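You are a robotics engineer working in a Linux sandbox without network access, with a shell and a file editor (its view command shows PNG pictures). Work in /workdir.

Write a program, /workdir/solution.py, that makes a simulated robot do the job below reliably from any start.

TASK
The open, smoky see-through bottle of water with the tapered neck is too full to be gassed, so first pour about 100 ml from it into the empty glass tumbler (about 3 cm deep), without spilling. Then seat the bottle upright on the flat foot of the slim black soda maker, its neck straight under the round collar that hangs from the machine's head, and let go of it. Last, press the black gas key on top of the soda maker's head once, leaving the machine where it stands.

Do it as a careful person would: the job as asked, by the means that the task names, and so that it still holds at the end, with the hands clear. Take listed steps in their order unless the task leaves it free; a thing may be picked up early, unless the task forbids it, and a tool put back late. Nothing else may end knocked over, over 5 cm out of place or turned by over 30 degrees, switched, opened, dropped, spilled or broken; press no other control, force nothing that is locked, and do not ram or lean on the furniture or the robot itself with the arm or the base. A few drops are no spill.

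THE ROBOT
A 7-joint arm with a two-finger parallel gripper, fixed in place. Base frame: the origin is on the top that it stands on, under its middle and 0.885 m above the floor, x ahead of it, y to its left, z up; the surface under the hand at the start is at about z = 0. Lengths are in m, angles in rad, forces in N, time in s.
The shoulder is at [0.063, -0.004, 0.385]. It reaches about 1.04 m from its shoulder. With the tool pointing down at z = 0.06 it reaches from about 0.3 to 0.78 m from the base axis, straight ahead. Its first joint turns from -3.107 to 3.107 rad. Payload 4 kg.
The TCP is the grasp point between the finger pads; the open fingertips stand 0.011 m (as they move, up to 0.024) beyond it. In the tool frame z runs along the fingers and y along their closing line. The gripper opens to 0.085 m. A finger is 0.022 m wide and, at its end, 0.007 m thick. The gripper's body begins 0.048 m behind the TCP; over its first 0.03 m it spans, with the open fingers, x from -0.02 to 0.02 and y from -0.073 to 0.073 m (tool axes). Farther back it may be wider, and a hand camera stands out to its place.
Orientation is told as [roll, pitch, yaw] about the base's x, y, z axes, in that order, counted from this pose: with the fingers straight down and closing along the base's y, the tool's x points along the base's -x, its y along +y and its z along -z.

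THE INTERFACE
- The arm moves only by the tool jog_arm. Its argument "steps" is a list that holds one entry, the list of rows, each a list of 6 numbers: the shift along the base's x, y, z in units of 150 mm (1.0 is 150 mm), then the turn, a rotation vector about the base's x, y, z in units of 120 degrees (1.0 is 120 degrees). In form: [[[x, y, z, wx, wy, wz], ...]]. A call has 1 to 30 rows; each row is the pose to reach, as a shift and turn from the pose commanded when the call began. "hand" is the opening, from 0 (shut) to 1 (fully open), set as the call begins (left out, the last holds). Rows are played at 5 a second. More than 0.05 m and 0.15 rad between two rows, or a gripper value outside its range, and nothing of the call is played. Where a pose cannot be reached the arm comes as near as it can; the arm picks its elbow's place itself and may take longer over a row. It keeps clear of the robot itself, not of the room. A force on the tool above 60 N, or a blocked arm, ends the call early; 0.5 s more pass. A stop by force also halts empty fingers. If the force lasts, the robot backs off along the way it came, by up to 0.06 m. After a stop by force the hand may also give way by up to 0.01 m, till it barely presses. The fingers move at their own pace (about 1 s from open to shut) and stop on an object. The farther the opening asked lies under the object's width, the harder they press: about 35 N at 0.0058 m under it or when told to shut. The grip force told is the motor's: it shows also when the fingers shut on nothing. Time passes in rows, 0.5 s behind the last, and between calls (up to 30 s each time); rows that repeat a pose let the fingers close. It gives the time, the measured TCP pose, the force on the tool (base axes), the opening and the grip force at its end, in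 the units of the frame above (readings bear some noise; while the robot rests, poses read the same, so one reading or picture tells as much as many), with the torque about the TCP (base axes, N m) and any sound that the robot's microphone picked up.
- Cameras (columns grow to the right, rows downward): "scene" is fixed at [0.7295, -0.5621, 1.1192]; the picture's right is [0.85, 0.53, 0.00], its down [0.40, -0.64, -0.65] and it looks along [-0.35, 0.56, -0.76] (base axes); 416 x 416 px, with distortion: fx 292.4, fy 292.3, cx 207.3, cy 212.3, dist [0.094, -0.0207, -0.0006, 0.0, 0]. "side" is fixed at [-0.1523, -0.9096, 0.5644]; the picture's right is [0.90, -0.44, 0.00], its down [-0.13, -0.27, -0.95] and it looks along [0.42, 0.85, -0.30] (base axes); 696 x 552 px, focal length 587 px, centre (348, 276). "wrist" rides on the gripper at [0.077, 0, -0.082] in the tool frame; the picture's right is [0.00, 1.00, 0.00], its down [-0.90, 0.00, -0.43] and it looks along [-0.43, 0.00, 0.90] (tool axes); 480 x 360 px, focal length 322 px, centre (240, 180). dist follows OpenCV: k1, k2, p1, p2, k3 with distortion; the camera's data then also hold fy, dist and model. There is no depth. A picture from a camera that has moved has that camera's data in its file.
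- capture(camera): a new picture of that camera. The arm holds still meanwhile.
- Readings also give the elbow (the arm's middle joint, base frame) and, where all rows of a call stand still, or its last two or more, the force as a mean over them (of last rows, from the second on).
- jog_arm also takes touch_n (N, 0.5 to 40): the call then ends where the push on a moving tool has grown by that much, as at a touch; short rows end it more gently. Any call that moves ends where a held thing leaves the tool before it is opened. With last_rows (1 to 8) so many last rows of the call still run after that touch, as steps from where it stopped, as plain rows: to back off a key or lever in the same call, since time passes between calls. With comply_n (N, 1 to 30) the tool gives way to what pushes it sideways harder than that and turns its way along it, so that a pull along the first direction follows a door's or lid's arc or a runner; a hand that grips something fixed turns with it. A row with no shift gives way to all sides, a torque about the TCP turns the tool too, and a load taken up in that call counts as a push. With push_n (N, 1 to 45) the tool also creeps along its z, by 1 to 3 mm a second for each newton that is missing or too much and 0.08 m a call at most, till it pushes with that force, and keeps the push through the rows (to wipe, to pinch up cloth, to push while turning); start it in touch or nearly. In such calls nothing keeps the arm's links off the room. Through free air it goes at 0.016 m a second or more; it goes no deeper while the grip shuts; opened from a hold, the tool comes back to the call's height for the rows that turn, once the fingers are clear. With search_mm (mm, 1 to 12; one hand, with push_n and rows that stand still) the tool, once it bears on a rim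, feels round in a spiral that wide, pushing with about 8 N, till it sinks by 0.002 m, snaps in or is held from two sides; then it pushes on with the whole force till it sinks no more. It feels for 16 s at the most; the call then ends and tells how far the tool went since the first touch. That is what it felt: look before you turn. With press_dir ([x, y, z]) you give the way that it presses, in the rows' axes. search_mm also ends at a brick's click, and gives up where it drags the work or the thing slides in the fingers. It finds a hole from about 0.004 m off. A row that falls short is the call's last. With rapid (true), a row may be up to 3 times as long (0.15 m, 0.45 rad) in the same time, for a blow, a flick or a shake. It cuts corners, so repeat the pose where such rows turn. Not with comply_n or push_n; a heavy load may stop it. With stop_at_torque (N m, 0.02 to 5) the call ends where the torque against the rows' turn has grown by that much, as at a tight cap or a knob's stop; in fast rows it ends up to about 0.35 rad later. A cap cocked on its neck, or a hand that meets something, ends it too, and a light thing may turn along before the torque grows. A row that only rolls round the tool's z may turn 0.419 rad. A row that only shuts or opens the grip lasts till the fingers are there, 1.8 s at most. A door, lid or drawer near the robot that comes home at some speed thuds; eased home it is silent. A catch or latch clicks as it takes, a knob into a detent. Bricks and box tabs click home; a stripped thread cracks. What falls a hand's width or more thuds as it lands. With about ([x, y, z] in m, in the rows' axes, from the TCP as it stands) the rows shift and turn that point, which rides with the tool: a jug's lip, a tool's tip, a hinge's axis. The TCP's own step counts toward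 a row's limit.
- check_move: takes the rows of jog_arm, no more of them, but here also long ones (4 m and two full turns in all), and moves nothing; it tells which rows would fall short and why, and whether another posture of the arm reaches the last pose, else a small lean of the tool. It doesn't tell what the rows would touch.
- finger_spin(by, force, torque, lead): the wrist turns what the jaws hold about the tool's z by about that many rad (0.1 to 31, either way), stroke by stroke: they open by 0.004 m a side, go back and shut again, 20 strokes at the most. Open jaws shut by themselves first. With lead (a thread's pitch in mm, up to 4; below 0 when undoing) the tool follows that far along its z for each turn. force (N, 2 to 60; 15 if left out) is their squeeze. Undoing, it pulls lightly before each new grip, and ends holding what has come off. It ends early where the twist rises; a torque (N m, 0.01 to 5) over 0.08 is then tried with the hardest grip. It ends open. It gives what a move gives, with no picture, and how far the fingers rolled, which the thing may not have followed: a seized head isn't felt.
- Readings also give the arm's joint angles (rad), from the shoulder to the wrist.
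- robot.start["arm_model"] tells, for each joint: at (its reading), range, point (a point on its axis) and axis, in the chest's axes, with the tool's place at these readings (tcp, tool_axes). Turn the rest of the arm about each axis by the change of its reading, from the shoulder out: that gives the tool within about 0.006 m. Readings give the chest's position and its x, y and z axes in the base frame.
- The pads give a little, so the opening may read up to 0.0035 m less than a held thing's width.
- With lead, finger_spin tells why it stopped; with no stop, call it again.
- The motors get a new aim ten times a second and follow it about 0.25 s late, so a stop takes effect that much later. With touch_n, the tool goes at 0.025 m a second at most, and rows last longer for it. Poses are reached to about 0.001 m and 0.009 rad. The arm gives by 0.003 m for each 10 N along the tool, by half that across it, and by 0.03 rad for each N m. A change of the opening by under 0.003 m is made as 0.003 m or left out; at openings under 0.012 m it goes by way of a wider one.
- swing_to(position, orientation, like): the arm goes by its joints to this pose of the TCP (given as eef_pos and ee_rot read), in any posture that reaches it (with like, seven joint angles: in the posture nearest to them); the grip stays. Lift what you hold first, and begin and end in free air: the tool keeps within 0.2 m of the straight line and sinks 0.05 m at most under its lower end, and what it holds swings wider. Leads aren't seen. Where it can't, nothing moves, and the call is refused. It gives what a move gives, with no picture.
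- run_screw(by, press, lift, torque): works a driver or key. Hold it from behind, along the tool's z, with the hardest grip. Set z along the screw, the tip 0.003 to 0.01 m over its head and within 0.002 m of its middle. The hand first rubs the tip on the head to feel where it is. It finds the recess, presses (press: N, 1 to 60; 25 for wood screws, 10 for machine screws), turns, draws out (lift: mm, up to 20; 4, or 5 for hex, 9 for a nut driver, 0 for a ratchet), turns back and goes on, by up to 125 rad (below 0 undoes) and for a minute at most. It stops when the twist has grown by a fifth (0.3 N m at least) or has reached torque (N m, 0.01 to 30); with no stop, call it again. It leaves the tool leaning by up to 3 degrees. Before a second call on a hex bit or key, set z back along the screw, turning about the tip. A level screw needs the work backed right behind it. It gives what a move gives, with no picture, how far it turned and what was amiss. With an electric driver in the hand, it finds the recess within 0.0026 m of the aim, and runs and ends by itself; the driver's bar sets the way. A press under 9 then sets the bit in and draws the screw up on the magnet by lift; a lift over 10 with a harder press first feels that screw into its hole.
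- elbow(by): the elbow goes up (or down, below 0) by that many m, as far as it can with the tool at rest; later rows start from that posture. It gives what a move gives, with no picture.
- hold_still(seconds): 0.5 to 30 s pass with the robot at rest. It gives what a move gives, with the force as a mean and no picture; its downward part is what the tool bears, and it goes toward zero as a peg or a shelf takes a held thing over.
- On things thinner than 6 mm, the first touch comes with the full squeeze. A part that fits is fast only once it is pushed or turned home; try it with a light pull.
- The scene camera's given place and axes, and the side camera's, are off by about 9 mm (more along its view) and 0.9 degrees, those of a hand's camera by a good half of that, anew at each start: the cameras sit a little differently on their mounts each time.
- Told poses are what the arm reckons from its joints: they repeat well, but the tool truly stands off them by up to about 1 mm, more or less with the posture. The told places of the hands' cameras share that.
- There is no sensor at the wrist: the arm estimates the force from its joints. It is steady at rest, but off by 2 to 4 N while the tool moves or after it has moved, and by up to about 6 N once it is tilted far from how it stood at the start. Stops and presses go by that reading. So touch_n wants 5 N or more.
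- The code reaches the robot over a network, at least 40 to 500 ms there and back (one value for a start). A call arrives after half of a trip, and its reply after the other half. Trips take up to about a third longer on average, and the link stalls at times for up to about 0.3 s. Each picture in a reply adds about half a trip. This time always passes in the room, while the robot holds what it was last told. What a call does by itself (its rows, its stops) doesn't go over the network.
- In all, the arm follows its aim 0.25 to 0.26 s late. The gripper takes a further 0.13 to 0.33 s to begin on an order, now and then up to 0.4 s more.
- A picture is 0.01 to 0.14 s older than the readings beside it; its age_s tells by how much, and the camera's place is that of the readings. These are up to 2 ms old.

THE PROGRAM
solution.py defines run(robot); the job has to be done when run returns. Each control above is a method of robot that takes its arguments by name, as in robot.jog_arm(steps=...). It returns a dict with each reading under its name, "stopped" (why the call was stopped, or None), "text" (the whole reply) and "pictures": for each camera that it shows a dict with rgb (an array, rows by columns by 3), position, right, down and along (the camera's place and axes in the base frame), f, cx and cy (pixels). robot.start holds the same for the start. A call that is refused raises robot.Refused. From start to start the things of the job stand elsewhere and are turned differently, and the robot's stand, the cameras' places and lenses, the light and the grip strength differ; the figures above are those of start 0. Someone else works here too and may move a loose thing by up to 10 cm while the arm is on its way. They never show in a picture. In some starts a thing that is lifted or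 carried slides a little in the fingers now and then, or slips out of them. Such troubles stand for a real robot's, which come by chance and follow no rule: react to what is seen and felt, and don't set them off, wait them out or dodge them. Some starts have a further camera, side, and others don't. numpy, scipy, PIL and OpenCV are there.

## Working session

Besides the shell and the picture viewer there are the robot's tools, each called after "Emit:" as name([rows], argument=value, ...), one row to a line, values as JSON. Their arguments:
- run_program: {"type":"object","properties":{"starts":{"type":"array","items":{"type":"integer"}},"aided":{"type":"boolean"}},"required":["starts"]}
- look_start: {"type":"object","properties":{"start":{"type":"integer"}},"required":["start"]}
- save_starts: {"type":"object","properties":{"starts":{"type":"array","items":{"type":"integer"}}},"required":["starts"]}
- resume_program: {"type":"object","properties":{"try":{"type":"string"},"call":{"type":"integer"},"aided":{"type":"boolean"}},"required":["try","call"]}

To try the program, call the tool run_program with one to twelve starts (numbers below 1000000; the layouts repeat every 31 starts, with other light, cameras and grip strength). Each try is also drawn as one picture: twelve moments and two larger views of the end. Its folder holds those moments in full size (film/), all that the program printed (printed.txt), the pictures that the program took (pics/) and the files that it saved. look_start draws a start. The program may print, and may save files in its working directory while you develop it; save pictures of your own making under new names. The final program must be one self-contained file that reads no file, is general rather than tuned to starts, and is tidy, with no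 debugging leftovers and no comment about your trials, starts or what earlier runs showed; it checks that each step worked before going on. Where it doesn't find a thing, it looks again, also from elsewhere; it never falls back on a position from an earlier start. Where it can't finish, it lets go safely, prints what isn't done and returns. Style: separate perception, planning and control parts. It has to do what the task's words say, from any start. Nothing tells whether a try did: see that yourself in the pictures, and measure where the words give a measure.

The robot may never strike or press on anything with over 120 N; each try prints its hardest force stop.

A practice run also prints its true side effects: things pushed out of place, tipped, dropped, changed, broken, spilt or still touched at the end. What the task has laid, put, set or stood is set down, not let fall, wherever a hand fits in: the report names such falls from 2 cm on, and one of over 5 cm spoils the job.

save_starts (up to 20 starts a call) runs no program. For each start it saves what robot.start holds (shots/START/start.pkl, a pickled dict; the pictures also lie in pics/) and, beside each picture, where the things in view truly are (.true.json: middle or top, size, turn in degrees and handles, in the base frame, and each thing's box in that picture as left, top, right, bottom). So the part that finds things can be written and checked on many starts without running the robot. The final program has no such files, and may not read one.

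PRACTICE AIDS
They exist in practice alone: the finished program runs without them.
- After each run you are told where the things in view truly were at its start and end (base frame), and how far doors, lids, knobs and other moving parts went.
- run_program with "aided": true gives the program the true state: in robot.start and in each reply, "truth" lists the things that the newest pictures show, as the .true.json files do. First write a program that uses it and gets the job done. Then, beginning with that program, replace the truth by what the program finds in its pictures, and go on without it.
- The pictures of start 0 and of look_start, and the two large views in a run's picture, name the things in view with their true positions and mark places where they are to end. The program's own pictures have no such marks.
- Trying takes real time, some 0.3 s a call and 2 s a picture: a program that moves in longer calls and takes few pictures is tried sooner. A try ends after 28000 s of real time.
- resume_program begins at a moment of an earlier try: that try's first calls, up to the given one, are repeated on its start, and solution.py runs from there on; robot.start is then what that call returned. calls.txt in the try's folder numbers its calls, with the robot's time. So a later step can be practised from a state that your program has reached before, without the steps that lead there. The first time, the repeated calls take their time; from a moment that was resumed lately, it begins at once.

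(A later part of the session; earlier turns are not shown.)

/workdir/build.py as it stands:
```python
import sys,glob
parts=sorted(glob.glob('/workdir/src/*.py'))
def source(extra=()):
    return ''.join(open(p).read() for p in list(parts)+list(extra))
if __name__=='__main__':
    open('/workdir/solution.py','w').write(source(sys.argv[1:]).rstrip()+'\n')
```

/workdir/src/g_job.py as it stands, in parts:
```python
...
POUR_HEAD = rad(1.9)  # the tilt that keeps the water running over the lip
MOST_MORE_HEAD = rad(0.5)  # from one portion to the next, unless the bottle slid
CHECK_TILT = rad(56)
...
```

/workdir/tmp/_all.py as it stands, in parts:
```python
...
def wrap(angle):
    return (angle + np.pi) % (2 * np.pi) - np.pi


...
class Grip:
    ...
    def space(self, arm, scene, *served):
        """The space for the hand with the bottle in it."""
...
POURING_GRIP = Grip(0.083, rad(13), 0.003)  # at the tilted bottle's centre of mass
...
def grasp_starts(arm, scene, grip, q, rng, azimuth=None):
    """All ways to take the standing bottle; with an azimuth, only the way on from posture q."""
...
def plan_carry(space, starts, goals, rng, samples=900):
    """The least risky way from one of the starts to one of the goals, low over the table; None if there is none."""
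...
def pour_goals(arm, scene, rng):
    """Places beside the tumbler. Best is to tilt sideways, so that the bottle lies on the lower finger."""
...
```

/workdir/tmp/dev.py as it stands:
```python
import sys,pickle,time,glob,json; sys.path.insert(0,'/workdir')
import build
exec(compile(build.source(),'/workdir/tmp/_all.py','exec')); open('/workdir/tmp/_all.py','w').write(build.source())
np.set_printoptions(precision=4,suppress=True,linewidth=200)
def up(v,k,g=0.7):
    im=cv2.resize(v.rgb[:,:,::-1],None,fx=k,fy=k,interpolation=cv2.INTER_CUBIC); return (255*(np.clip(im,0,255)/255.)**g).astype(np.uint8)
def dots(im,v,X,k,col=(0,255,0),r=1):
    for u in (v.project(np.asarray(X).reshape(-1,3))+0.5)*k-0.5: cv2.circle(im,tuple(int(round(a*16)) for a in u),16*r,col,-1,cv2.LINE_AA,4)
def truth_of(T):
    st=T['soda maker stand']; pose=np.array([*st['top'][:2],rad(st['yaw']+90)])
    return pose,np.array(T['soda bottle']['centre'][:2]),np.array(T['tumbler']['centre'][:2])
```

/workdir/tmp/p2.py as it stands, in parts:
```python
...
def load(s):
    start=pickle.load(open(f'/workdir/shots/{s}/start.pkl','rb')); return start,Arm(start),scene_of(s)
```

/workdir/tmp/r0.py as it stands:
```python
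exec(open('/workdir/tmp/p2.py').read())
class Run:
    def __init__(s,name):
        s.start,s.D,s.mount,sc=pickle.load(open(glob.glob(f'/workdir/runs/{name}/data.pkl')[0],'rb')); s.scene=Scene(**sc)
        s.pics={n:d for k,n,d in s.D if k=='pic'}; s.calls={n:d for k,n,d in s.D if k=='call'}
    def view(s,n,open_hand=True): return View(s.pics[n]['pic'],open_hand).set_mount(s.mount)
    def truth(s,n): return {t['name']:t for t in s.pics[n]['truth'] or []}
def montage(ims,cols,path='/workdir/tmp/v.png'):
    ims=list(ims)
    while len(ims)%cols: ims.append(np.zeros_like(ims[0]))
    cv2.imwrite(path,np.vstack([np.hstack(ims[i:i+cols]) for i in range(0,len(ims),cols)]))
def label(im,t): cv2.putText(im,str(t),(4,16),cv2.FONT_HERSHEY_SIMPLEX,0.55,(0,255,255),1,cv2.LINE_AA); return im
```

```bash
cd /workdir && python tmp/B.py '019*'; python tmp/B.py '016*'
```

```text
== 019_start63  end  356.9 
    121.5  #66 shift [  0.6 -15. ] 0.2deg 0.82 
    121.5 ! check_grip Setback the bottle slid in the fingers
    250.5  #128 shift [  3.6 -14.9] 0.3deg 0.87 
    318.0  #170 shift [ 0.4 -2.7] -0.1deg 0.85 
   levels [0.1183, 0.0955] poured [93] in hand [[73, 93]] grasps 4 swings 24 bottle err max 2.2 held min 0.61 seat off 2.8 maker err 2.0
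== 019_start64  end  597.0 
     84.2  #35 shift [  8.8 -15. ] -1.5deg 0.93 
    84.2 ! check_grip Setback the bottle slid in the fingers
    107.1  #44 shift [  1.6 -14.6] -1.1deg 0.93 
    134.1  #58 shift [ 0.6 -3.5] -1.2deg 0.92 
    134.1 ! check_grip Setback the bottle slid in the fingers
    159.9  #69 shift [ -0.4 -12.6] -2.7deg 0.90 
    193.5 < rim_missing [0.3596, -0.0303] [0.4632, -0.0481, 0.0157] <(3, 3)> = True cpu 0.0
    193.5 ! check_grip Setback the tumbler is not in its place
    359.9 < rim_missing [0.3597, -0.0303] [0.4575, -0.0227, 0.0143] <(3, 3)> = True cpu 0.0
    359.9 ! check_grip Setback the tumbler is not in its place
    548.8  #248 shift [-1.5 -2.6] 0.0deg 0.91 
   levels [0.118, 0.0925] poured [104] in hand [[70, 103]] grasps 7 swings 36 bottle err max 2.6 held min 0.50 seat off 2.0 maker err 0.5
== 019_start65  end  254.0 
   levels [0.1174, 0.0927] poured [101] in hand [[80, 102]] grasps 2 swings 22 bottle err max 1.6 held min 0.62 seat off 0.0 maker err 0.3
== 019_start67  end  403.6 
     62.9  #29 shift [  0.3 -15.6] -0.2deg 0.88 
    156.1  #74 shift [ 2.9 -3. ] -4.8deg 0.53 
    169.5  #80 shift [-2.7 -3.4] -2.6deg 0.60 
    271.6  #126 shift [  7.6 -15.9] -0.5deg 0.83 
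    271.6 ! check_grip Setback the bottle slid in the fingers
    288.4  #135 shift [  0.5 -15.4] -0.6deg 0.90 
    311.2  #145 shift [ 1.2 -2.8] -1.4deg 0.92 
    311.2 ! check_grip Setback the bottle slid in the fingers
   levels [0.118, 0.0939] poured [98] in hand [[66, 86, 101]] grasps 5 swings 26 bottle err max 2.0 held min 0.53 seat off 3.2 maker err 1.4
== 019_start70  end  308.7 
     34.8  #15 bottle err 5.1 fs
     61.9  #28 bottle err 3.4 s0.75
     68.0  #32 shift [-2.6  0.5] 0.2deg 0.90 
   levels [0.117, 0.0925] poured [100] in hand [[72, 102]] grasps 3 swings 24 bottle err max 5.1 held min 0.69 seat off 2.0 maker err 2.1
== 019_start71  end  332.3 
    121.9  #58 shift [-2.9  0.2] 0.1deg 0.92 
   levels [0.1169, 0.0929] poured [98] in hand [[79, 104]] grasps 3 swings 30 bottle err max 1.8 held min 0.66 seat off 2.2 maker err 1.3
== 019_start72  end  266.8 
     38.3  #17 bottle err 3.7 fs
    159.0  #73 shift [2.7 0.2] -1.9deg 0.63 
   levels [0.1173, 0.0927] poured [100] in hand [[74, 105]] grasps 3 swings 23 bottle err max 3.7 held min 0.59 seat off 1.4 maker err 1.1
== 019_start73  end  362.6 
     71.0  #35 shift [0.8 2.7] -2.9deg 0.87 
     78.1  #39 shift [-0.4  0.2] -0.4deg 0.90 ERR [-1.1  0.   3.1] 0deg
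    181.1  #90 shift [ 0.3 -2.6] -1.5deg 0.48 
    190.3  #95 shift [0.  4.8] -1.7deg 0.53 
    297.9  #153 shift [-0.8  2.3] 0.1deg 0.95 ERR [-1.2  0.9  3.6] 0deg
    301.1  #155 shift [-0.5  2.2] -0.3deg 0.96 ERR [-1.1  0.9  3.3] 0deg
    307.6  #159 shift [-0.8  2.1] -0.1deg 0.92 ERR [-1.1  1.1  3.5] 0deg
    315.4  #163 shift [-0.6  2.9] -0.1deg 0.90 ERR [-0.8  1.9  3.4] 0deg
    317.9  #165 shift [-0.3 -0.4] -0.4deg 0.93 ERR [-0.7  1.8  3.7] -1deg
    322.3  #167 shift [-0.7 -0.4] -0.2deg 0.95 ERR [-0.9  2.   3.8] 0deg
    326.4  #169 shift [-0.9 -0.6] 0.3deg 0.94 ERR [-0.8  0.9  3.5] 0deg
    330.4  #171 shift [-0.8 -0.7] -0.1deg 0.93 ERR [-1.6  1.8  3.3] 0deg
    340.2  #176 bottle err 4.7 fs
   levels [0.1185, 0.0933] poured [103] in hand [[66, 121]] grasps 3 swings 28 bottle err max 4.7 held min 0.48 seat off 3.0 maker err 5.0
== 019_start75  end  314.7 
   levels [0.1177, 0.093] poured [101] in hand [[66, 103]] grasps 3 swings 22 bottle err max 1.8 held min 0.56 seat off 2.2 maker err 1.8
== 019_start76  end  314.8 
     65.4  #32 shift [  5.9 -16.1] -1.7deg 0.93 
     71.9  #36 shift [  6.7 -17. ] -2.2deg 0.88 
    71.9 ! check_grip Setback the bottle slid in the fingers
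     92.0  #46 shift [  0.6 -14.6] 0.0deg 0.95 
   levels [0.118, 0.0886] poured [120] in hand [[53, 121]] grasps 4 swings 18 bottle err max 2.0 held min 0.63 seat off 2.0 maker err 1.8
== 016_start31  end  431.6 
    203.5  #105 shift [ 3.4 -1.1] -0.9deg 0.54 
    301.0  #150 shift [  1.9 -14.9] 0.5deg 0.91 
    329.0  #168 shift [-1.4 -3.3] -0.3deg 0.95 
    329.0 ! check_grip Setback the bottle slid in the fingers
   levels [0.1178, 0.0897] poured [114] in hand [[76, 117]] grasps 5 swings 27 bottle err max 2.3 held min 0.54 seat off 1.0 maker err 1.5
== 016_start33  end  387.2 
    111.5  #53 shift [ 1.3 -2.5] -3.4deg 0.96 
    224.3  #102 shift [ 1.  -0.3] 2.5deg 0.51 ERR [3.3 0.  5.2] -1deg
    224.3  #103 shift [ 1.1 -0.4] 2.3deg 0.52 ERR [3.3 0.2 5.1] -1deg
    269.4  #124 shift [ -0.6 -14.9] 1.3deg 0.86 
   levels [0.118, 0.0917] poured [107] in hand [[65, 119]] grasps 3 swings 19 bottle err max 2.6 held min 0.52 seat off 1.4 maker err 1.2
== 016_start35  end  350.6 
   levels [0.1177, 0.0913] poured [107] in hand [[80, 112]] grasps 3 swings 33 bottle err max 1.9 held min 0.59 seat off 1.0 maker err 1.2
== 016_start36  end  300.3 
   levels [0.1172, 0.0917] poured [104] in hand [[84, 105]] grasps 3 swings 26 bottle err max 2.6 held min 0.64 seat off 0.0 maker err 0.3
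== 016_start38  end  337.4 
     66.6  #31 shift [  2.3 -15.8] 0.1deg 0.83 
     76.0  #37 shift [2.6 0.8] 0.8deg 0.90 
     91.8  #47 shift [ 0.3 -4.6] -3.0deg 0.87 
    91.8 ! check_grip Setback the bottle slid in the fingers
    229.6  #114 shift [ 1.4 -3.4] -4.8deg 0.54 
   levels [0.1177, 0.0909] poured [109] in hand [[75, 102]] grasps 4 swings 29 bottle err max 1.1 held min 0.55 seat off 1.4 maker err 1.6
== 016_start41  end  379.6 
     52.0  #23 bottle NOT located s0.42 [0.559, 0.35, 0.111]
     70.7  #32 bottle err 8.5 s0.74
     72.8  #34 bottle NOT located s0.18 [0.559, 0.35, 0.111]
    72.8 ! grasp Setback the bottle is not where it was
     75.7  #36 bottle err 6.6 fs
     82.2  #38 bottle err 3.2 fs
    155.8  #74 shift [ 2.6 -0. ] -0.4deg 0.94 
   levels [0.1175, 0.0913] poured [107] in hand [[71, 111]] grasps 5 swings 31 bottle err max 8.5 held min 0.63 seat off 1.4 maker err 0.7
== 016_start43  end  246.6 
   levels [0.118, 0.0943] poured [96] in hand [[71, 96]] grasps 2 swings 19 bottle err max 2.6 held min 0.66 seat off 1.4 maker err 0.8
== 016_start45  end  304.4 
   levels [0.1183, 0.0922] poured [106] in hand [[76, 106]] grasps 3 swings 20 bottle err max 2.0 held min 0.59 seat off 2.2 maker err 1.8
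```

```bash
cd /workdir && sed -i 's/MOST_MORE_HEAD = rad(0.5)/MOST_MORE_HEAD = rad(0.4)/' src/g_job.py && python build.py && python - <<'EOF'
import ast,sys,re
s=open('/workdir/solution.py').read()
t=ast.parse(s)
names=[n.id for n in ast.walk(t) if isinstance(n,ast.Name) and isinstance(n.ctx,ast.Load)]+[n.attr for n in ast.walk(t) if isinstance(n,ast.Attribute) and isinstance(n.ctx,ast.Load)]
defs=[n.name for n in ast.walk(t) if isinstance(n,(ast.FunctionDef,ast.ClassDef))]
for n in t.body:
    if isinstance(n,ast.Assign):
        defs+=[x.id for tg in n.targets for x in ast.walk(tg) if isinstance(x,ast.Name)]
    if isinstance(n,(ast.Import,ast.ImportFrom)):
        defs+=[(a.asname or a.name) for a in n.names]
print('unused',[d for d in defs if d not in names and not d.startswith('__')])
print(re.findall(r'open\(|pickle|truth|print\(',s))
EOF
python -c "import solution" && tail -15 solution.py
```

```text
unused []
['print(']
        if np.linalg.norm(self.scene.maker[:2] - before[:2]) < 0.005 or not self.press_down():
            raise Trouble("the key was not heard to click")


def run(robot):
    job = Job(robot)
    steps = [("finding the things", job.find, 1), ("pouring the water", job.pour, 2),
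             ("seating the bottle", job.seat, 2), ("pressing the gas key", job.press_key, 1)]
    for done, (_, step, tries) in enumerate(steps):
        try:
            job.attempt(step, tries)
        except Exception as trouble:
            job.stand_clear()
            print(f"Not done: {', '.join(name for name, _, _ in steps[done:])} ({trouble}).")
            return
```

Emit:
run_program(starts=[20,21,22,23,24,25], aided=false)

```text
start 20: the program ran to its end; ended at 357 s after 177 calls; force stops 0; side effects: none; picture: runs/020_start20/film.png
truly, at the start (base frame, m): soda bottle middle [0.453, 0.193, 0.111], turned 78.0 degrees; tumbler middle [0.39, 0.047, 0.046], turned 79.0 degrees; soda maker stand top [0.312, 0.625, 0.016], turned 0.0 degrees; soda maker gas key middle [0.312, 0.65, 0.34], slid to -0.0 (shut 0.0, open 0.004); soda maker bottle collar middle [0.312, 0.625, 0.269], slid to 0.0 (shut 0.0, open 0.03); ice maker lid middle [0.119, 0.635, 0.407], turned to -0.0 degrees (shut 0.0, open 100.0); coffee canister lid middle [0.422, 0.63, 0.21], turned 180.0 degrees
truly, at the end (base frame, m): tumbler middle [0.39, 0.047, 0.046], turned 79.0 degrees; ice maker lid middle [0.119, 0.635, 0.407], turned to -0.0 degrees (shut 0.0, open 100.0); coffee canister lid middle [0.422, 0.63, 0.21], turned 180.0 degrees; soda maker middle [0.316, 0.67, 0.19], turned 0.0 degrees; ice maker ice key middle [-0.09, 0.585, 0.416], slid to -0.0 (shut 0.0, open 0.004)
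truly, parts that move: soda maker gas key slides from 0 (shut) to 4 (open) mm: -0 at the start, -0 to 4 on the way, -0 at the end; soda maker bottle collar slides from 0 (shut) to 30 (open) mm: 0 at the start, 0 to 0 on the way, 0 at the end; ice maker lid turns from 0 (shut) to 100 (open) degrees: -0 at the start, -0 to -0 on the way, -0 at the end; ice maker ice key slides from 0 (shut) to 4 (open) mm: -0 at the start, -0 to -0 on the way, -0 at the end

start 21: the program ran to its end; ended at 413 s after 202 calls; force stops 0; side effects: none; picture: runs/020_start21/film.png
truly, at the start (base frame, m): soda bottle middle [0.536, -0.261, 0.111], turned 165.0 degrees; tumbler middle [0.004, -0.403, 0.046], turned -28.0 degrees; soda maker gas key middle [0.7, -0.262, 0.34], slid to -0.0 (shut 0.0, open 0.004)
truly, at the end (base frame, m): tumbler middle [0.004, -0.403, 0.046], turned -28.0 degrees; ice maker lid middle [0.685, -0.068, 0.407], turned to -0.0 degrees (shut 0.0, open 100.0); coffee canister lid middle [0.68, -0.372, 0.21], turned 90.0 degrees; soda maker middle [0.72, -0.265, 0.19], turned -90.0 degrees; coffee canister middle [0.68, -0.372, 0.1], turned 90.0 degrees
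truly, parts that move: soda maker gas key slides from 0 (shut) to 4 (open) mm: -0 at the start, -0 to 4 on the way, -0 at the end; ice maker lid turns from 0 (shut) to 100 (open) degrees: -0 at the start, -0 to -0 on the way, -0 at the end; coffee machine lid turns from 0 (shut) to 100 (open) degrees: -0 at the start, -0 to -0 on the way, -0 at the end; ice maker ice key slides from 0 (shut) to 4 (open) mm: -0 at the start, -0 to -0 on the way, -0 at the end; soda maker bottle collar slides from 0 (shut) to 30 (open) mm: 0 at the start, 0 to 0 on the way, 0 at the end

start 22: the program ran to its end; ended at 524 s after 198 calls; force stops 0; side effects: none; picture: runs/020_start22/film.png
truly, at the start (base frame, m): soda bottle middle [0.275, 0.532, 0.111], turned 120.0 degrees; tumbler middle [0.282, -0.011, 0.046], turned 58.0 degrees; soda maker stand top [0.162, 0.675, 0.016], turned 0.0 degrees; soda maker gas key middle [0.162, 0.7, 0.34], slid to -0.0 (shut 0.0, open 0.004)
truly, at the end (base frame, m): tumbler middle [0.282, -0.011, 0.046], turned 58.0 degrees; ice maker lid middle [-0.031, 0.685, 0.407], turned to -0.0 degrees (shut 0.0, open 100.0); coffee canister lid middle [0.272, 0.68, 0.21], turned 180.0 degrees; soda maker middle [0.166, 0.72, 0.19], turned 0.0 degrees
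truly, parts that move: soda maker gas key slides from 0 (shut) to 4 (open) mm: -0 at the start, -0 to 4 on the way, -0 at the end; soda maker bottle collar slides from 0 (shut) to 30 (open) mm: 0 at the start, 0 to 0 on the way, 0 at the end; ice maker lid turns from 0 (shut) to 100 (open) degrees: -0 at the start, -0 to -0 on the way, -0 at the end

start 23: the program ran to its end; ended at 768 s after 393 calls; force stops 0; side effects: none; picture: runs/020_start23/film.png
truly, at the start (base frame, m): soda bottle middle [0.602, -0.158, 0.111], turned 33.0 degrees; tumbler middle [0.191, -0.171, 0.046], turned -128.0 degrees; soda maker stand top [0.775, -0.062, 0.016], turned -90.0 degrees; soda maker gas key middle [0.8, -0.062, 0.34], slid to -0.0 (shut 0.0, open 0.004)
truly, at the end (base frame, m): soda bottle middle [0.308, -0.156, 0.111], turned -150.0 degrees; tumbler middle [0.191, -0.171, 0.046], turned -128.0 degrees; soda maker stand top [0.775, -0.062, 0.016], turned -90.0 degrees; soda maker gas key middle [0.8, -0.062, 0.34], slid to -0.0 (shut 0.0, open 0.004); soda maker bottle collar middle [0.775, -0.062, 0.269], slid to 0.0 (shut 0.0, open 0.03); coffee canister lid middle [0.78, -0.172, 0.21], turned 90.0 degrees
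truly, parts that move: soda maker gas key slides from 0 (shut) to 4 (open) mm: -0 at the start, -0 to -0 on the way, -0 at the end; coffee machine lid turns from 0 (shut) to 100 (open) degrees: -0 at the start, -0 to -0 on the way, -0 at the end; ice maker ice key slides from 0 (shut) to 4 (open) mm: -0 at the start, -0 to -0 on the way, -0 at the end; ice maker lid turns from 0 (shut) to 100 (open) degrees: -0 at the start, -0 to -0 on the way, -0 at the end; soda maker bottle collar slides from 0 (shut) to 30 (open) mm: 0 at the start, 0 to 0 on the way, 0 at the end
Not done: pouring the water, seating the bottle, pressing the gas key (there is no free way for the bottle).

start 24: the program ran to its end; ended at 1129 s after 493 calls; force stops 0; side effects: none; picture: runs/020_start24/film.png
truly, at the start (base frame, m): soda bottle middle [0.279, -0.389, 0.111], turned -84.0 degrees; tumbler middle [0.054, -0.222, 0.046], turned 32.0 degrees; soda maker stand top [0.61, -0.557, 0.016], turned -135.0 degrees; soda maker gas key middle [0.628, -0.574, 0.34], slid to -0.0 (shut 0.0, open 0.004)
truly, at the end (base frame, m): soda bottle middle [0.147, -0.294, 0.111], turned -123.0 degrees; tumbler middle [0.054, -0.222, 0.046], turned 32.0 degrees; soda maker stand top [0.61, -0.557, 0.016], turned -135.0 degrees; soda maker gas key middle [0.628, -0.574, 0.34], slid to -0.0 (shut 0.0, open 0.004); soda maker bottle collar middle [0.61, -0.557, 0.269], slid to 0.0 (shut 0.0, open 0.03)
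truly, parts that move: soda maker gas key slides from 0 (shut) to 4 (open) mm: -0 at the start, -0 to -0 on the way, -0 at the end; coffee machine lid turns from 0 (shut) to 100 (open) degrees: -0 at the start, -0 to -0 on the way, -0 at the end; ice maker lid turns from 0 (shut) to 100 (open) degrees: -0 at the start, -0 to -0 on the way, -0 at the end; soda maker bottle collar slides from 0 (shut) to 30 (open) mm: 0 at the start, 0 to 0 on the way, 0 at the end; ice maker ice key slides from 0 (shut) to 4 (open) mm: -0 at the start, -0 to -0 on the way, -0 at the end
Not done: pouring the water, seating the bottle, pressing the gas key (there is no free way for the bottle).

start 25: the program ran to its end; ended at 290 s after 140 calls; force stops 0; side effects: none; picture: runs/020_start25/film.png
truly, at the start (base frame, m): soda bottle middle [0.29, 0.42, 0.111], turned 139.0 degrees; tumbler middle [0.091, 0.279, 0.046], turned -114.0 degrees; soda maker stand top [0.521, 0.575, 0.016], turned -45.0 degrees; soda maker gas key middle [0.539, 0.593, 0.34], slid to -0.0 (shut 0.0, open 0.004)
truly, at the end (base frame, m): soda bottle middle [0.519, 0.574, 0.127], turned 53.0 degrees; tumbler middle [0.091, 0.279, 0.046], turned -114.0 degrees; soda maker stand top [0.521, 0.575, 0.016], turned -45.0 degrees; soda maker gas key middle [0.539, 0.593, 0.34], slid to -0.0 (shut 0.0, open 0.004); ice maker lid middle [0.391, 0.719, 0.407], turned to -0.0 degrees (shut 0.0, open 100.0); soda maker bottle collar middle [0.521, 0.575, 0.269], slid to 0.0 (shut 0.0, open 0.03); coffee canister lid middle [0.602, 0.501, 0.21], turned 135.0 degrees; soda maker middle [0.555, 0.604, 0.19], turned -45.0 degrees; ice maker ice key middle [0.209, 0.831,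 0.416], slid to -0.0 (shut 0.0, open 0.004); coffee canister middle [0.602, 0.501, 0.1], turned 135.0 degrees
truly, parts that move: soda maker gas key slides from 0 (shut) to 4 (open) mm: -0 at the start, -0 to 4 on the way, -0 at the end; ice maker lid turns from 0 (shut) to 100 (open) degrees: -0 at the start, -0 to -0 on the way, -0 at the end; soda maker bottle collar slides from 0 (shut) to 30 (open) mm: 0 at the start, 0 to 0 on the way, 0 at the end; ice maker ice key slides from 0 (shut) to 4 (open) mm: -0 at the start, -0 to -0 on the way, -0 at the end
```

View /workdir/runs/020_start23/film.png

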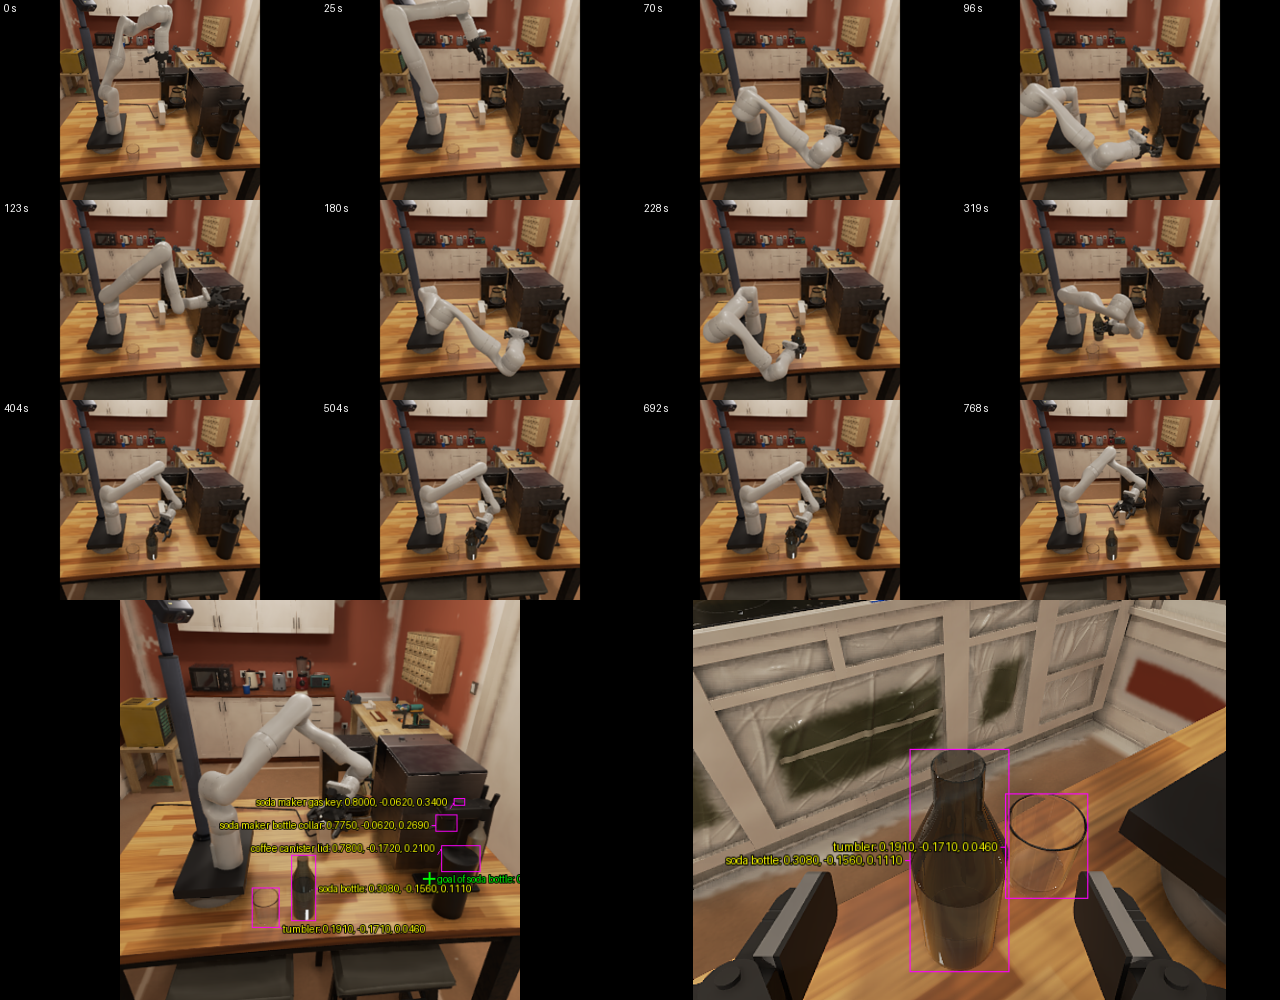

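View /workdir/runs/020_start24/film.png

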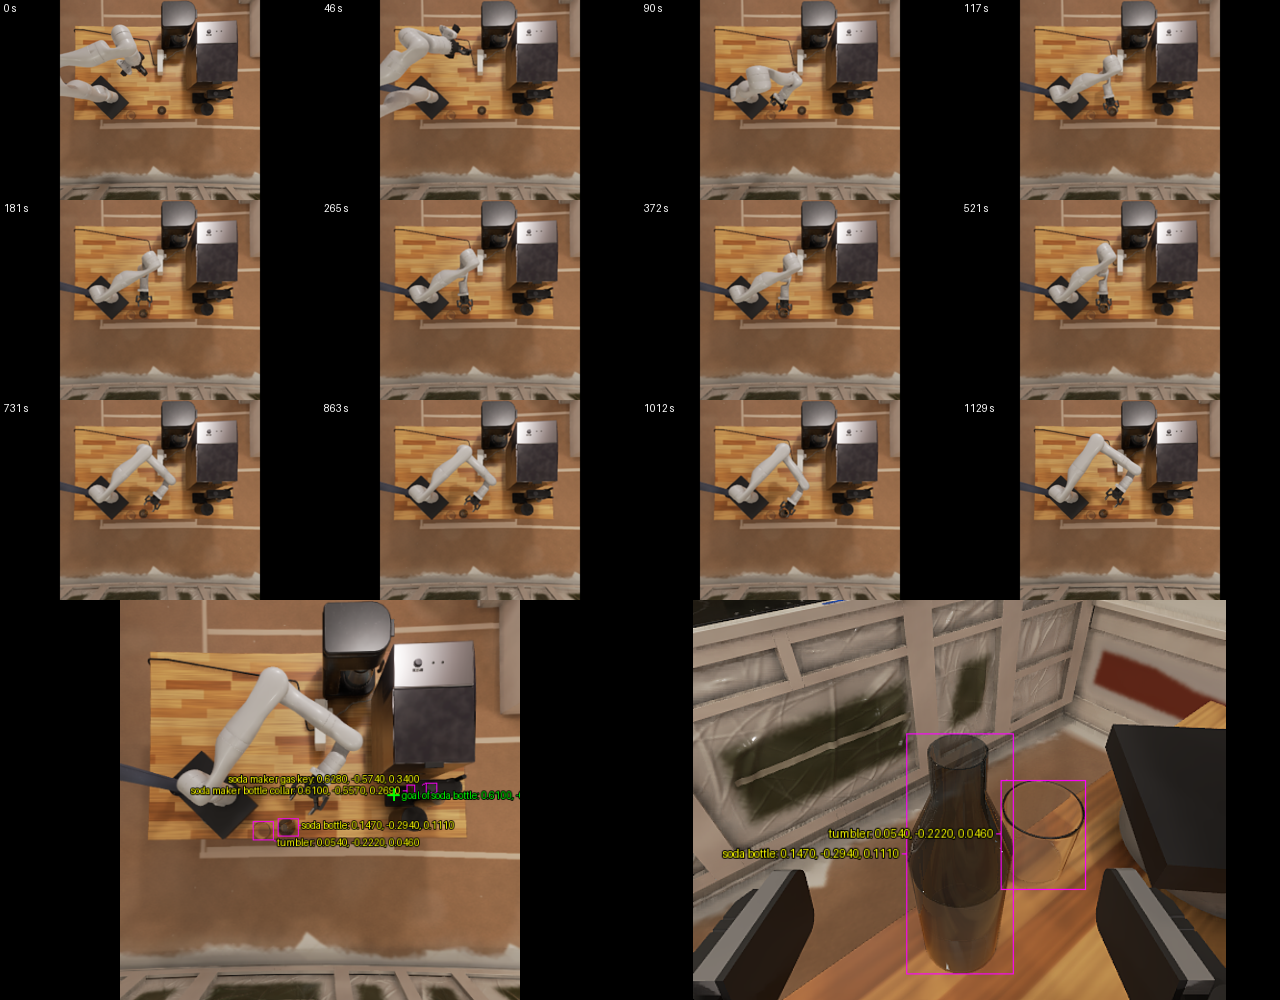

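```bash
cd /workdir; head -c 1500 runs/020_start23/calls.txt; echo; ls runs/020_start23/pics | wc -l; ls runs/020_start23/pics | tr '\n' ' ' | sed 's/_wrist.json//g; s/[0-9]*_wrist.png//g'; cat tmp/p2.py; nproc
```

```text
1 1.5 s swing_to
2 3.1 s swing_to
3 5.8 s swing_to
4 7.6 s swing_to
5 10.4 s swing_to
6 13.1 s swing_to
7 14.8 s swing_to
8 15.8 s swing_to
9 15.8 s capture
10 19.5 s swing_to
11 19.6 s capture
12 22.2 s swing_to
13 22.2 s capture
14 25.3 s swing_to
15 25.3 s capture
16 29.1 s swing_to
17 29.1 s capture
18 33.0 s swing_to
19 33.0 s capture
20 40.8 s swing_to
21 43.4 s swing_to
22 43.5 s capture
23 48.7 s swing_to
24 48.8 s capture
25 57.1 s swing_to
26 58.3 s swing_to
27 62.1 s swing_to
28 63.6 s swing_to
29 64.8 s swing_to
30 64.9 s capture
31 70.1 s swing_to
32 71.3 s swing_to
33 71.3 s capture
34 76.3 s swing_to
35 77.9 s swing_to
36 78.0 s capture
37 80.9 s jog_arm
38 83.1 s jog_arm
39 83.1 s capture
40 86.2 s jog_arm
41 88.5 s swing_to
42 88.5 s capture
43 95.5 s swing_to
44 97.2 s swing_to
45 99.0 s swing_to
46 100.3 s swing_to
47 102.0 s swing_to
48 104.3 s swing_to
49 106.5 s swing_to
50 108.4 s swing_to
51 109.9 s swing_to
52 109.9 s capture
53 115.6 s swing_to
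54 117.6 s swing_to
55 119.5 s swing_to
56 120.8 s swing_to
57 122.7 s swing_to
58 124.1 s swing_to
59 130.0 s swing_to
60 131.3 s swing_to
61 131.4 s capture
62 140.1 s swing_to
63 143.8 s swing_to
64 146.1 s swing_to
65 147.8 s swing_to
66 149.1 s swing_to
67 149.1 s capture
68 152.0 s jog_arm
69 154.2 s jog_arm
70 154.2 s capture
71 157.4 s jog_arm
72 158.9 s swing_to
73 158.9 s capture
74 165.2 s swing_to
75 165.3 s capture
76 168.2 s jog_arm
77 170.3 s jog_arm
78 170.4 s capture
79 173.4 s jog_arm
80 174.
260
000_scene.json 000_scene.png 000_side.json 000_side.png 000  011  014  016  019  021  024  028  031  039  043  047  051  055  068  080  088  091  095  097  101  104  107  110  113  116  119  123  125  128  130  132  138  141  145  147  153  155  160  162  164  166  169  171  173  175  181  183  187  190  192  197  201  203  211  214  216  220  223  225  227  232  235  239  241  246  249  253  255  260  263  267  269  271  273  279  281  285  287  289  291  297  299  303  305  311  313  317  319  325  327  331  333  338  341  345  347  352  354  358  361  363  365  367  372  374  379  381  383  385  387  392  394  399  401  406  408  412  414  416  418  424  426  430  432  434  436  441  exec(open('/workdir/tmp/dev.py').read())
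def scene_of(s):
    T={}
    for f in glob.glob(f'/workdir/shots/{s}/pics/*.true.json')+glob.glob(f'/workdir/shots/{s}/*.true.json'):
        d=json.load(open(f))
        for t in (d if isinstance(d,list) else d.get('things',[])): T[t['name']]=t
    pose,bo,tu=truth_of(T)
    return Scene(pose,pose,placed([0.005,-0.111,0],pose)[:2],bo,tu)
def load(s):
    start=pickle.load(open(f'/workdir/shots/{s}/start.pkl','rb')); return start,Arm(start),scene_of(s)
2
```

Emit:
save_starts(starts=[20,21,22,23,24,25])

```text
shots/20: start.pkl, pics/000_scene.true.json, pics/000_wrist.true.json
shots/21: start.pkl, pics/000_scene.true.json, pics/000_wrist.true.json
shots/22: start.pkl, pics/000_scene.true.json, pics/000_wrist.true.json
shots/23: start.pkl, pics/000_scene.true.json, pics/000_wrist.true.json, pics/000_side.true.json
shots/24: start.pkl, pics/000_scene.true.json, pics/000_wrist.true.json
shots/25: start.pkl, pics/000_scene.true.json, pics/000_wrist.true.json, pics/000_side.true.json
```

```bash
cd /workdir && cat tmp/dev.py; ls tmp | tr '\n' ' '; ls shots | tr '\n' ' '; grep -l "line_up\|plan_carry" tmp/*.py
```

```text
import sys,pickle,time,glob,json; sys.path.insert(0,'/workdir')
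import build
exec(compile(build.source(),'/workdir/tmp/_all.py','exec')); open('/workdir/tmp/_all.py','w').write(build.source())
np.set_printoptions(precision=4,suppress=True,linewidth=200)
def up(v,k,g=0.7):
    im=cv2.resize(v.rgb[:,:,::-1],None,fx=k,fy=k,interpolation=cv2.INTER_CUBIC); return (255*(np.clip(im,0,255)/255.)**g).astype(np.uint8)
def dots(im,v,X,k,col=(0,255,0),r=1):
    for u in (v.project(np.asarray(X).reshape(-1,3))+0.5)*k-0.5: cv2.circle(im,tuple(int(round(a*16)) for a in u),16*r,col,-1,cv2.LINE_AA,4)
def truth_of(T):
    st=T['soda maker stand']; pose=np.array([*st['top'][:2],rad(st['yaw']+90)])
    return pose,np.array(T['soda bottle']['centre'][:2]),np.array(T['tumbler']['centre'][:2])
B.py L.sh __pycache__ _all.py ba0.py ba1.py cal1.py cam0.py collect.py corr0.npy corr11.npy corr14.npy corr2.npy corr3.npy corr5.npy corr6.npy corr8.npy corr9.npy ctl.py d1.py d2.py d3.py d4.py d5.py d6.py dev.py draw0.py ed.py fault.py g1.py g2.py g3.py h0.py h1.py h10.py h11.py h12.py h2.py h3.py h4.py h5.py h6.py h7.py h8.py h9.py kin0.py lib0.py log.py m0.npy m1.py m11.npy m14.npy m2.npy m2.py m3.npy m5.npy m6.npy m6_0.npy m6_11.npy m6_14.npy m6_2.npy m6_3.npy m6_5.npy m6_6.npy m6_8.npy m8.npy o1.txt o2.txt ov.py ov2.py p1.py p2.py p3.py p4.py p5.py p6.py p7.py p8.py q1.py q2.py q3.py q4.py r0.py r1.py r2.py s1.py s2.py s3.py s4.py s5.py s6.py s7.pkl s7.py sc0.png sc12.png sc18.png sc6.png src_013 src_019 t1.py t2.py t3.py t4.py t5.py t6.py t7.py t8.py t9.py v.png w1.py w2.py w3.py w4.py x1.py y1.py y2.py y3.py y4.py y5.py y6.py 0 1 10 11 12 13 14 15 16 17 18 19 2 20 21 22 23 24 25 3 4 5 6 7 8 9 tmp/B.py
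tmp/_all.py
tmp/p1.py
tmp/p4.py
tmp/x1.py
```

```bash
cd /workdir && cat tmp/x1.py; cat tmp/p4.py; python - <<'EOF'
import json,glob
for s in (20,21,22,23,24,25):
    names=set()
    for f in glob.glob(f'/workdir/shots/{s}/pics/*.true.json'):
        d=json.load(open(f))
        names|={t['name'] for t in (d if isinstance(d,list) else d.get('things',[]))}
    print(s,sorted(names))
EOF
```

```text
import pickle,time
def run(robot):
    np.set_printoptions(precision=4,suppress=True,linewidth=200)
    d=Driver(robot); rng=np.random.default_rng(0); log=[]; arm=d.arm
    F=open('log.txt','w')
    def P(*a): print(*a,file=F,flush=True)
    T={t['name']:t for t in robot.start['truth']}
    st=T['soda maker stand']; pose=np.array([*st['top'][:2],rad(st['yaw']+90)])
    sc=Scene(pose,placed([0.005,-0.11,0],pose)[:2],np.array(T['soda bottle']['centre'][:2]),np.array(T['tumbler']['centre'][:2]))
    def note(tag,cams=('wrist',)):
        r=d.reading
        pics={}
        tr={}
        for c in cams:
            try:
                rep=robot.capture(camera=c); pics[c]=rep['pictures'][c]
                for t in rep.get('truth',[]): tr[t['name']]=t
            except robot.Refused as e: pass
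        b=tr.get('soda bottle',{}); tu=tr.get('tumbler',{})
        P(tag,r['clock'],'z %.4f'%d.tcp[2],'open',r['opening'],'grip',r['grip_force'],'Fz',d.force[2],(r.get('stopped') or '')[:40],{k:v for k,v in r.items() if 'sound' in k or 'hear' in k},'| in hand',(1000*(np.array(b.get('centre',d.tcp))-d.tcp)@d.axes).round(),b.get('tilt'),'T',tu.get('centre',[0,0])[:2])
        log.append((tag,pics,d.tcp,d.axes,tr,r['text'] if 'text' in r else ''))
        return tr
    g=BODY_GRIP
    starts=grasp_starts(arm,sc,g,rng); go=pour_goals(arm,sc,g); sp=g.holding(arm,sc.solids_but('bottle'))
    c=plan_carry(sp,g,starts,go,rng)
    d.swing(joint_route(Space(arm,sc.solids_but()),d.q,starts.before[c.start],rng))
    note('pre')
    here=c.places[0]-[0,0,CARRY_HEIGHT,0]
    d.glide(*g.poses(backed_off(here,[0.055]))); note('half')
    for k in range(3):
        d.glide(*g.poses(here[None]),speed=0.05)
        d.set_opening(0.0); note('shut')
        d.glide(*g.poses(c.places[:1]),speed=0.05); tr=note('lifted')
        d.wait(1); tr=note('lifted2')
        if tr['soda bottle']['centre'][2]>0.123: break
        d.set_opening(0.085)
    d.glide(*g.poses(c.places)); note('carried',('wrist','scene'))
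    place=c.places[-1:]; toward=np.array([np.arctan2(*(sc.tumbler-place[0,:2])[::-1])])
    def tilt(a,b,**k):
        p,ax=pour_poses(g,place,toward,sc.tumbler,rad(np.linspace(a,b,int(abs(b-a)/3)+2)))
        return d.glide(p[0,1:],ax[0,1:],**k)
    for b in (80,82,84):
        tilt(0,70); tilt(70,b,spin=0.1); P('  text',d.reading['text'][:200].replace('\n',' | '))
        d.wait(1); note(str(b),('wrist','side')); d.wait(3); note(str(b)+'b',('wrist',)); P('  text',d.reading['text'][:200].replace('\n',' | '))
        tilt(b,70,spin=0.2); tilt(70,0); d.wait(1); note('up%d'%b,('wrist',))
    d.glide(*g.poses(place-[0,0,CARRY_HEIGHT+0.002,0]),speed=0.02,touch_n=6); note('down')
    d.set_opening(0.085); d.glide(*g.poses(backed_off(place[0]-[0,0,CARRY_HEIGHT-0.001,0],[0.11]))); note('off',('wrist','side'))
    sc.bottle=place[0,:2]
    sp=Space(arm,sc.solids_but()); allaz=rad(np.arange(-180,180,15.))
    for tag,tg,dips,dist in [('tumbler',on_table(sc.tumbler,0.04),[35,40],[0.2,0.25]),('tumbler2',on_table(sc.tumbler,0.04),[55,60],[0.2,0.25])]:
        try:
            route,k=route_to_any(sp,d.q,*camera_poses(tg,allaz,rad(dips),dist),rng); d.swing(route); note(tag)
        except Trouble as e: P(e)
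    pickle.dump((robot.start,log),open('data.pkl','wb'))
exec(open('/workdir/tmp/p2.py').read())
def plan(arm,sc,q,g,rng,az=None):
    return plan_carry(g.grip.space(arm,sc),grasp_starts(arm,sc,g.grip,q,rng,az),g,rng)
f=lambda c:'None' if c is None else '%.1f/%.2f'%(c.cost,c.span)
for s in map(int,sys.argv[1:]):
    start,arm,sc=load(s)
    rng=np.random.default_rng(0); q=np.array(start['joint angles']); t=time.time()
    print(s,end=' | ')
    for name,goals in (('pour',pour_goals),('seat',seat_goals)):
        g=goals(arm,sc,rng); print(name,'best %.1f'%(g.risks+g.costs).min(),'direct',f(plan(arm,sc,q,g,rng)),end=' ')
        c=plan(arm,sc,q,staging_goals(arm,sc,g,rng),rng); print('stage',f(c),end=' ')
        if c is None: break
        sc.bottle=c.places[-1,:2]; c=plan(arm,sc,q,g,rng); print('then',f(c),end=' ')
        if c is None: break
        if name=='pour':
            sc.bottle=c.places[-1,:2]; d=sc.tumbler-sc.bottle; print('side %d'%round(np.degrees(wrap(np.arctan2(d[1],d[0])-c.places[-1,3]))),end=' | ')
    print('%.1fs'%(time.time()-t))
20 ['coffee canister lid', 'ice maker lid', 'soda bottle', 'soda maker bottle collar', 'soda maker gas key', 'soda maker stand', 'tumbler']
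21 ['soda bottle', 'soda maker gas key', 'tumbler']
22 ['soda bottle', 'soda maker gas key', 'soda maker stand', 'tumbler']
23 ['soda bottle', 'soda maker gas key', 'soda maker stand', 'tumbler']
24 ['soda bottle', 'soda maker gas key', 'soda maker stand', 'tumbler']
25 ['soda bottle', 'soda maker gas key', 'soda maker stand', 'tumbler']
```

```bash
cd /workdir && cat > tmp/z1.py <<'EOF'
exec(open('/workdir/tmp/p2.py').read())
def plan(arm,sc,q,g,rng,az=None):
    return plan_carry(g.grip.space(arm,sc),grasp_starts(arm,sc,g.grip,q,rng,az),g,rng)
f=lambda c:'None' if c is None else '%.1f/%.2f'%(c.cost,c.span)
for s,b in ((23,[0.308,-0.156]),(24,[0.147,-0.294])):
    start,arm,sc=load(s); rng=np.random.default_rng(0); q=np.array(start['joint angles'])
    print(s,sc)
    for rep in range(3):
        g=pour_goals(arm,sc,rng); tot=g.risks+g.costs; o=np.argsort(tot)
        print(' finite',np.isfinite(tot).sum(),'finite risks',np.isfinite(g.risks).sum())
        for k in o[:6]:
            if np.isfinite(tot[k]):
                d=sc.tumbler-g.places[k,:2]; tw=np.arctan2(d[1],d[0])
                print('   ',g.places[k,:2],'az %.0f toward %.0f side %.0f'%(np.degrees(wrap(g.places[k,3])),np.degrees(tw),np.degrees(wrap(tw-g.places[k,3]))),'risk %.1f cost %.1f'%(g.risks[k],g.costs[k]))
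    sc.bottle=np.array(b)
    st=grasp_starts(arm,sc,POURING_GRIP,q,rng); print(' starts',len(st.places),sorted(set(np.degrees(st.places[:,3]).round().astype(int))),st.risks.min() if len(st.risks) else None)
    print(' direct',f(plan(arm,sc,q,g,rng)))
EOF
python tmp/z1.py
```

```text
23 Scene(station=array([ 0.775, -0.062,  0.   ]), maker=array([ 0.775, -0.062,  0.   ]), canister=array([ 0.78 , -0.173]), bottle=array([ 0.602, -0.158]), tumbler=array([ 0.191, -0.171]))
 finite 6 finite risks 35
    [ 0.31   -0.1553] az -83 toward -172 side -90 risk 9.0 cost 0.0
    [ 0.2067 -0.052 ] az 172 toward -98 side 90 risk 10.3 cost 0.0
    [ 0.0751 -0.2021] az 45 toward 15 side -30 risk 4.1 cost 6.3
    [ 0.0751 -0.2021] az 60 toward 15 side -45 risk 6.7 cost 4.7
    [ 0.072  -0.1867] az 52 toward 7 side -45 risk 8.5 cost 4.7
    [ 0.072  -0.1867] az 37 toward 7 side -30 risk 7.8 cost 6.3
 finite 5 finite risks 30
    [ 0.31   -0.1553] az -83 toward -172 side -90 risk 9.7 cost 0.0
    [ 0.3069 -0.2021] az 75 toward 165 side 90 risk 9.8 cost 0.0
    [ 0.0751 -0.2021] az 45 toward 15 side -30 risk 4.1 cost 6.3
    [ 0.2067 -0.052 ] az 172 toward -98 side 90 risk 10.7 cost 0.0
    [ 0.072  -0.1867] az 52 toward 7 side -45 risk 7.2 cost 4.7
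 finite 3 finite risks 28
    [ 0.31   -0.1553] az -83 toward -172 side -90 risk 9.5 cost 0.0
    [ 0.072  -0.1867] az 52 toward 7 side -45 risk 8.3 cost 4.7
    [ 0.072  -0.1867] az 37 toward 7 side -30 risk 8.1 cost 6.3
 starts 37 [np.int64(-85), np.int64(-80), np.int64(-75), np.int64(90)] 3.8331984227178
 direct None
24 Scene(station=array([ 0.61  , -0.557 , -0.7854]), maker=array([ 0.61  , -0.557 , -0.7854]), canister=array([ 0.535, -0.639]), bottle=array([ 0.279, -0.389]), tumbler=array([ 0.054, -0.222]))
 finite 2 finite risks 34
    [ 0.1492 -0.2951] az -128 toward 142 side -90 risk 6.2 cost 0.0
    [ 0.1699 -0.1909] az 165 toward -165 side 30 risk 6.7 cost 6.3
 finite 2 finite risks 26
    [ 0.1492 -0.2951] az -128 toward 142 side -90 risk 6.2 cost 0.0
    [ 0.1699 -0.1909] az 165 toward -165 side 30 risk 8.8 cost 6.3
 finite 0 finite risks 24
 starts 97 [np.int64(-180), np.int64(-175), np.int64(-140), np.int64(-135), np.int64(-130), np.int64(-125), np.int64(-120), np.int64(45)] 2.4641911553154277/workdir/tmp/_all.py:1125: RuntimeWarning: invalid value encountered in subtract
  weight = np.exp((prior.min() - prior) / warmth)
Traceback (most recent call last):
  File "/workdir/tmp/z1.py", line 17, in <module>
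    print(' direct',f(plan(arm,sc,q,g,rng)))
                      ~~~~^^^^^^^^^^^^^^^^
  File "/workdir/tmp/z1.py", line 3, in plan
    return plan_carry(g.grip.space(arm,sc),grasp_starts(arm,sc,g.grip,q,rng,az),g,rng)
  File "/workdir/tmp/_all.py", line 1126, in plan_carry
    start, goal = np.divmod(rng.choice(len(prior), samples, p=weight / weight.sum()), len(goals.places))
                            ~~~~~~~~~~^^^^^^^^^^^^^^^^^^^^^^^^^^^^^^^^^^^^^^^^^^^^^^
  File "numpy/random/_generator.pyx", line 890, in numpy.random._generator.Generator.choice
ValueError: Probabilities contain NaN
```

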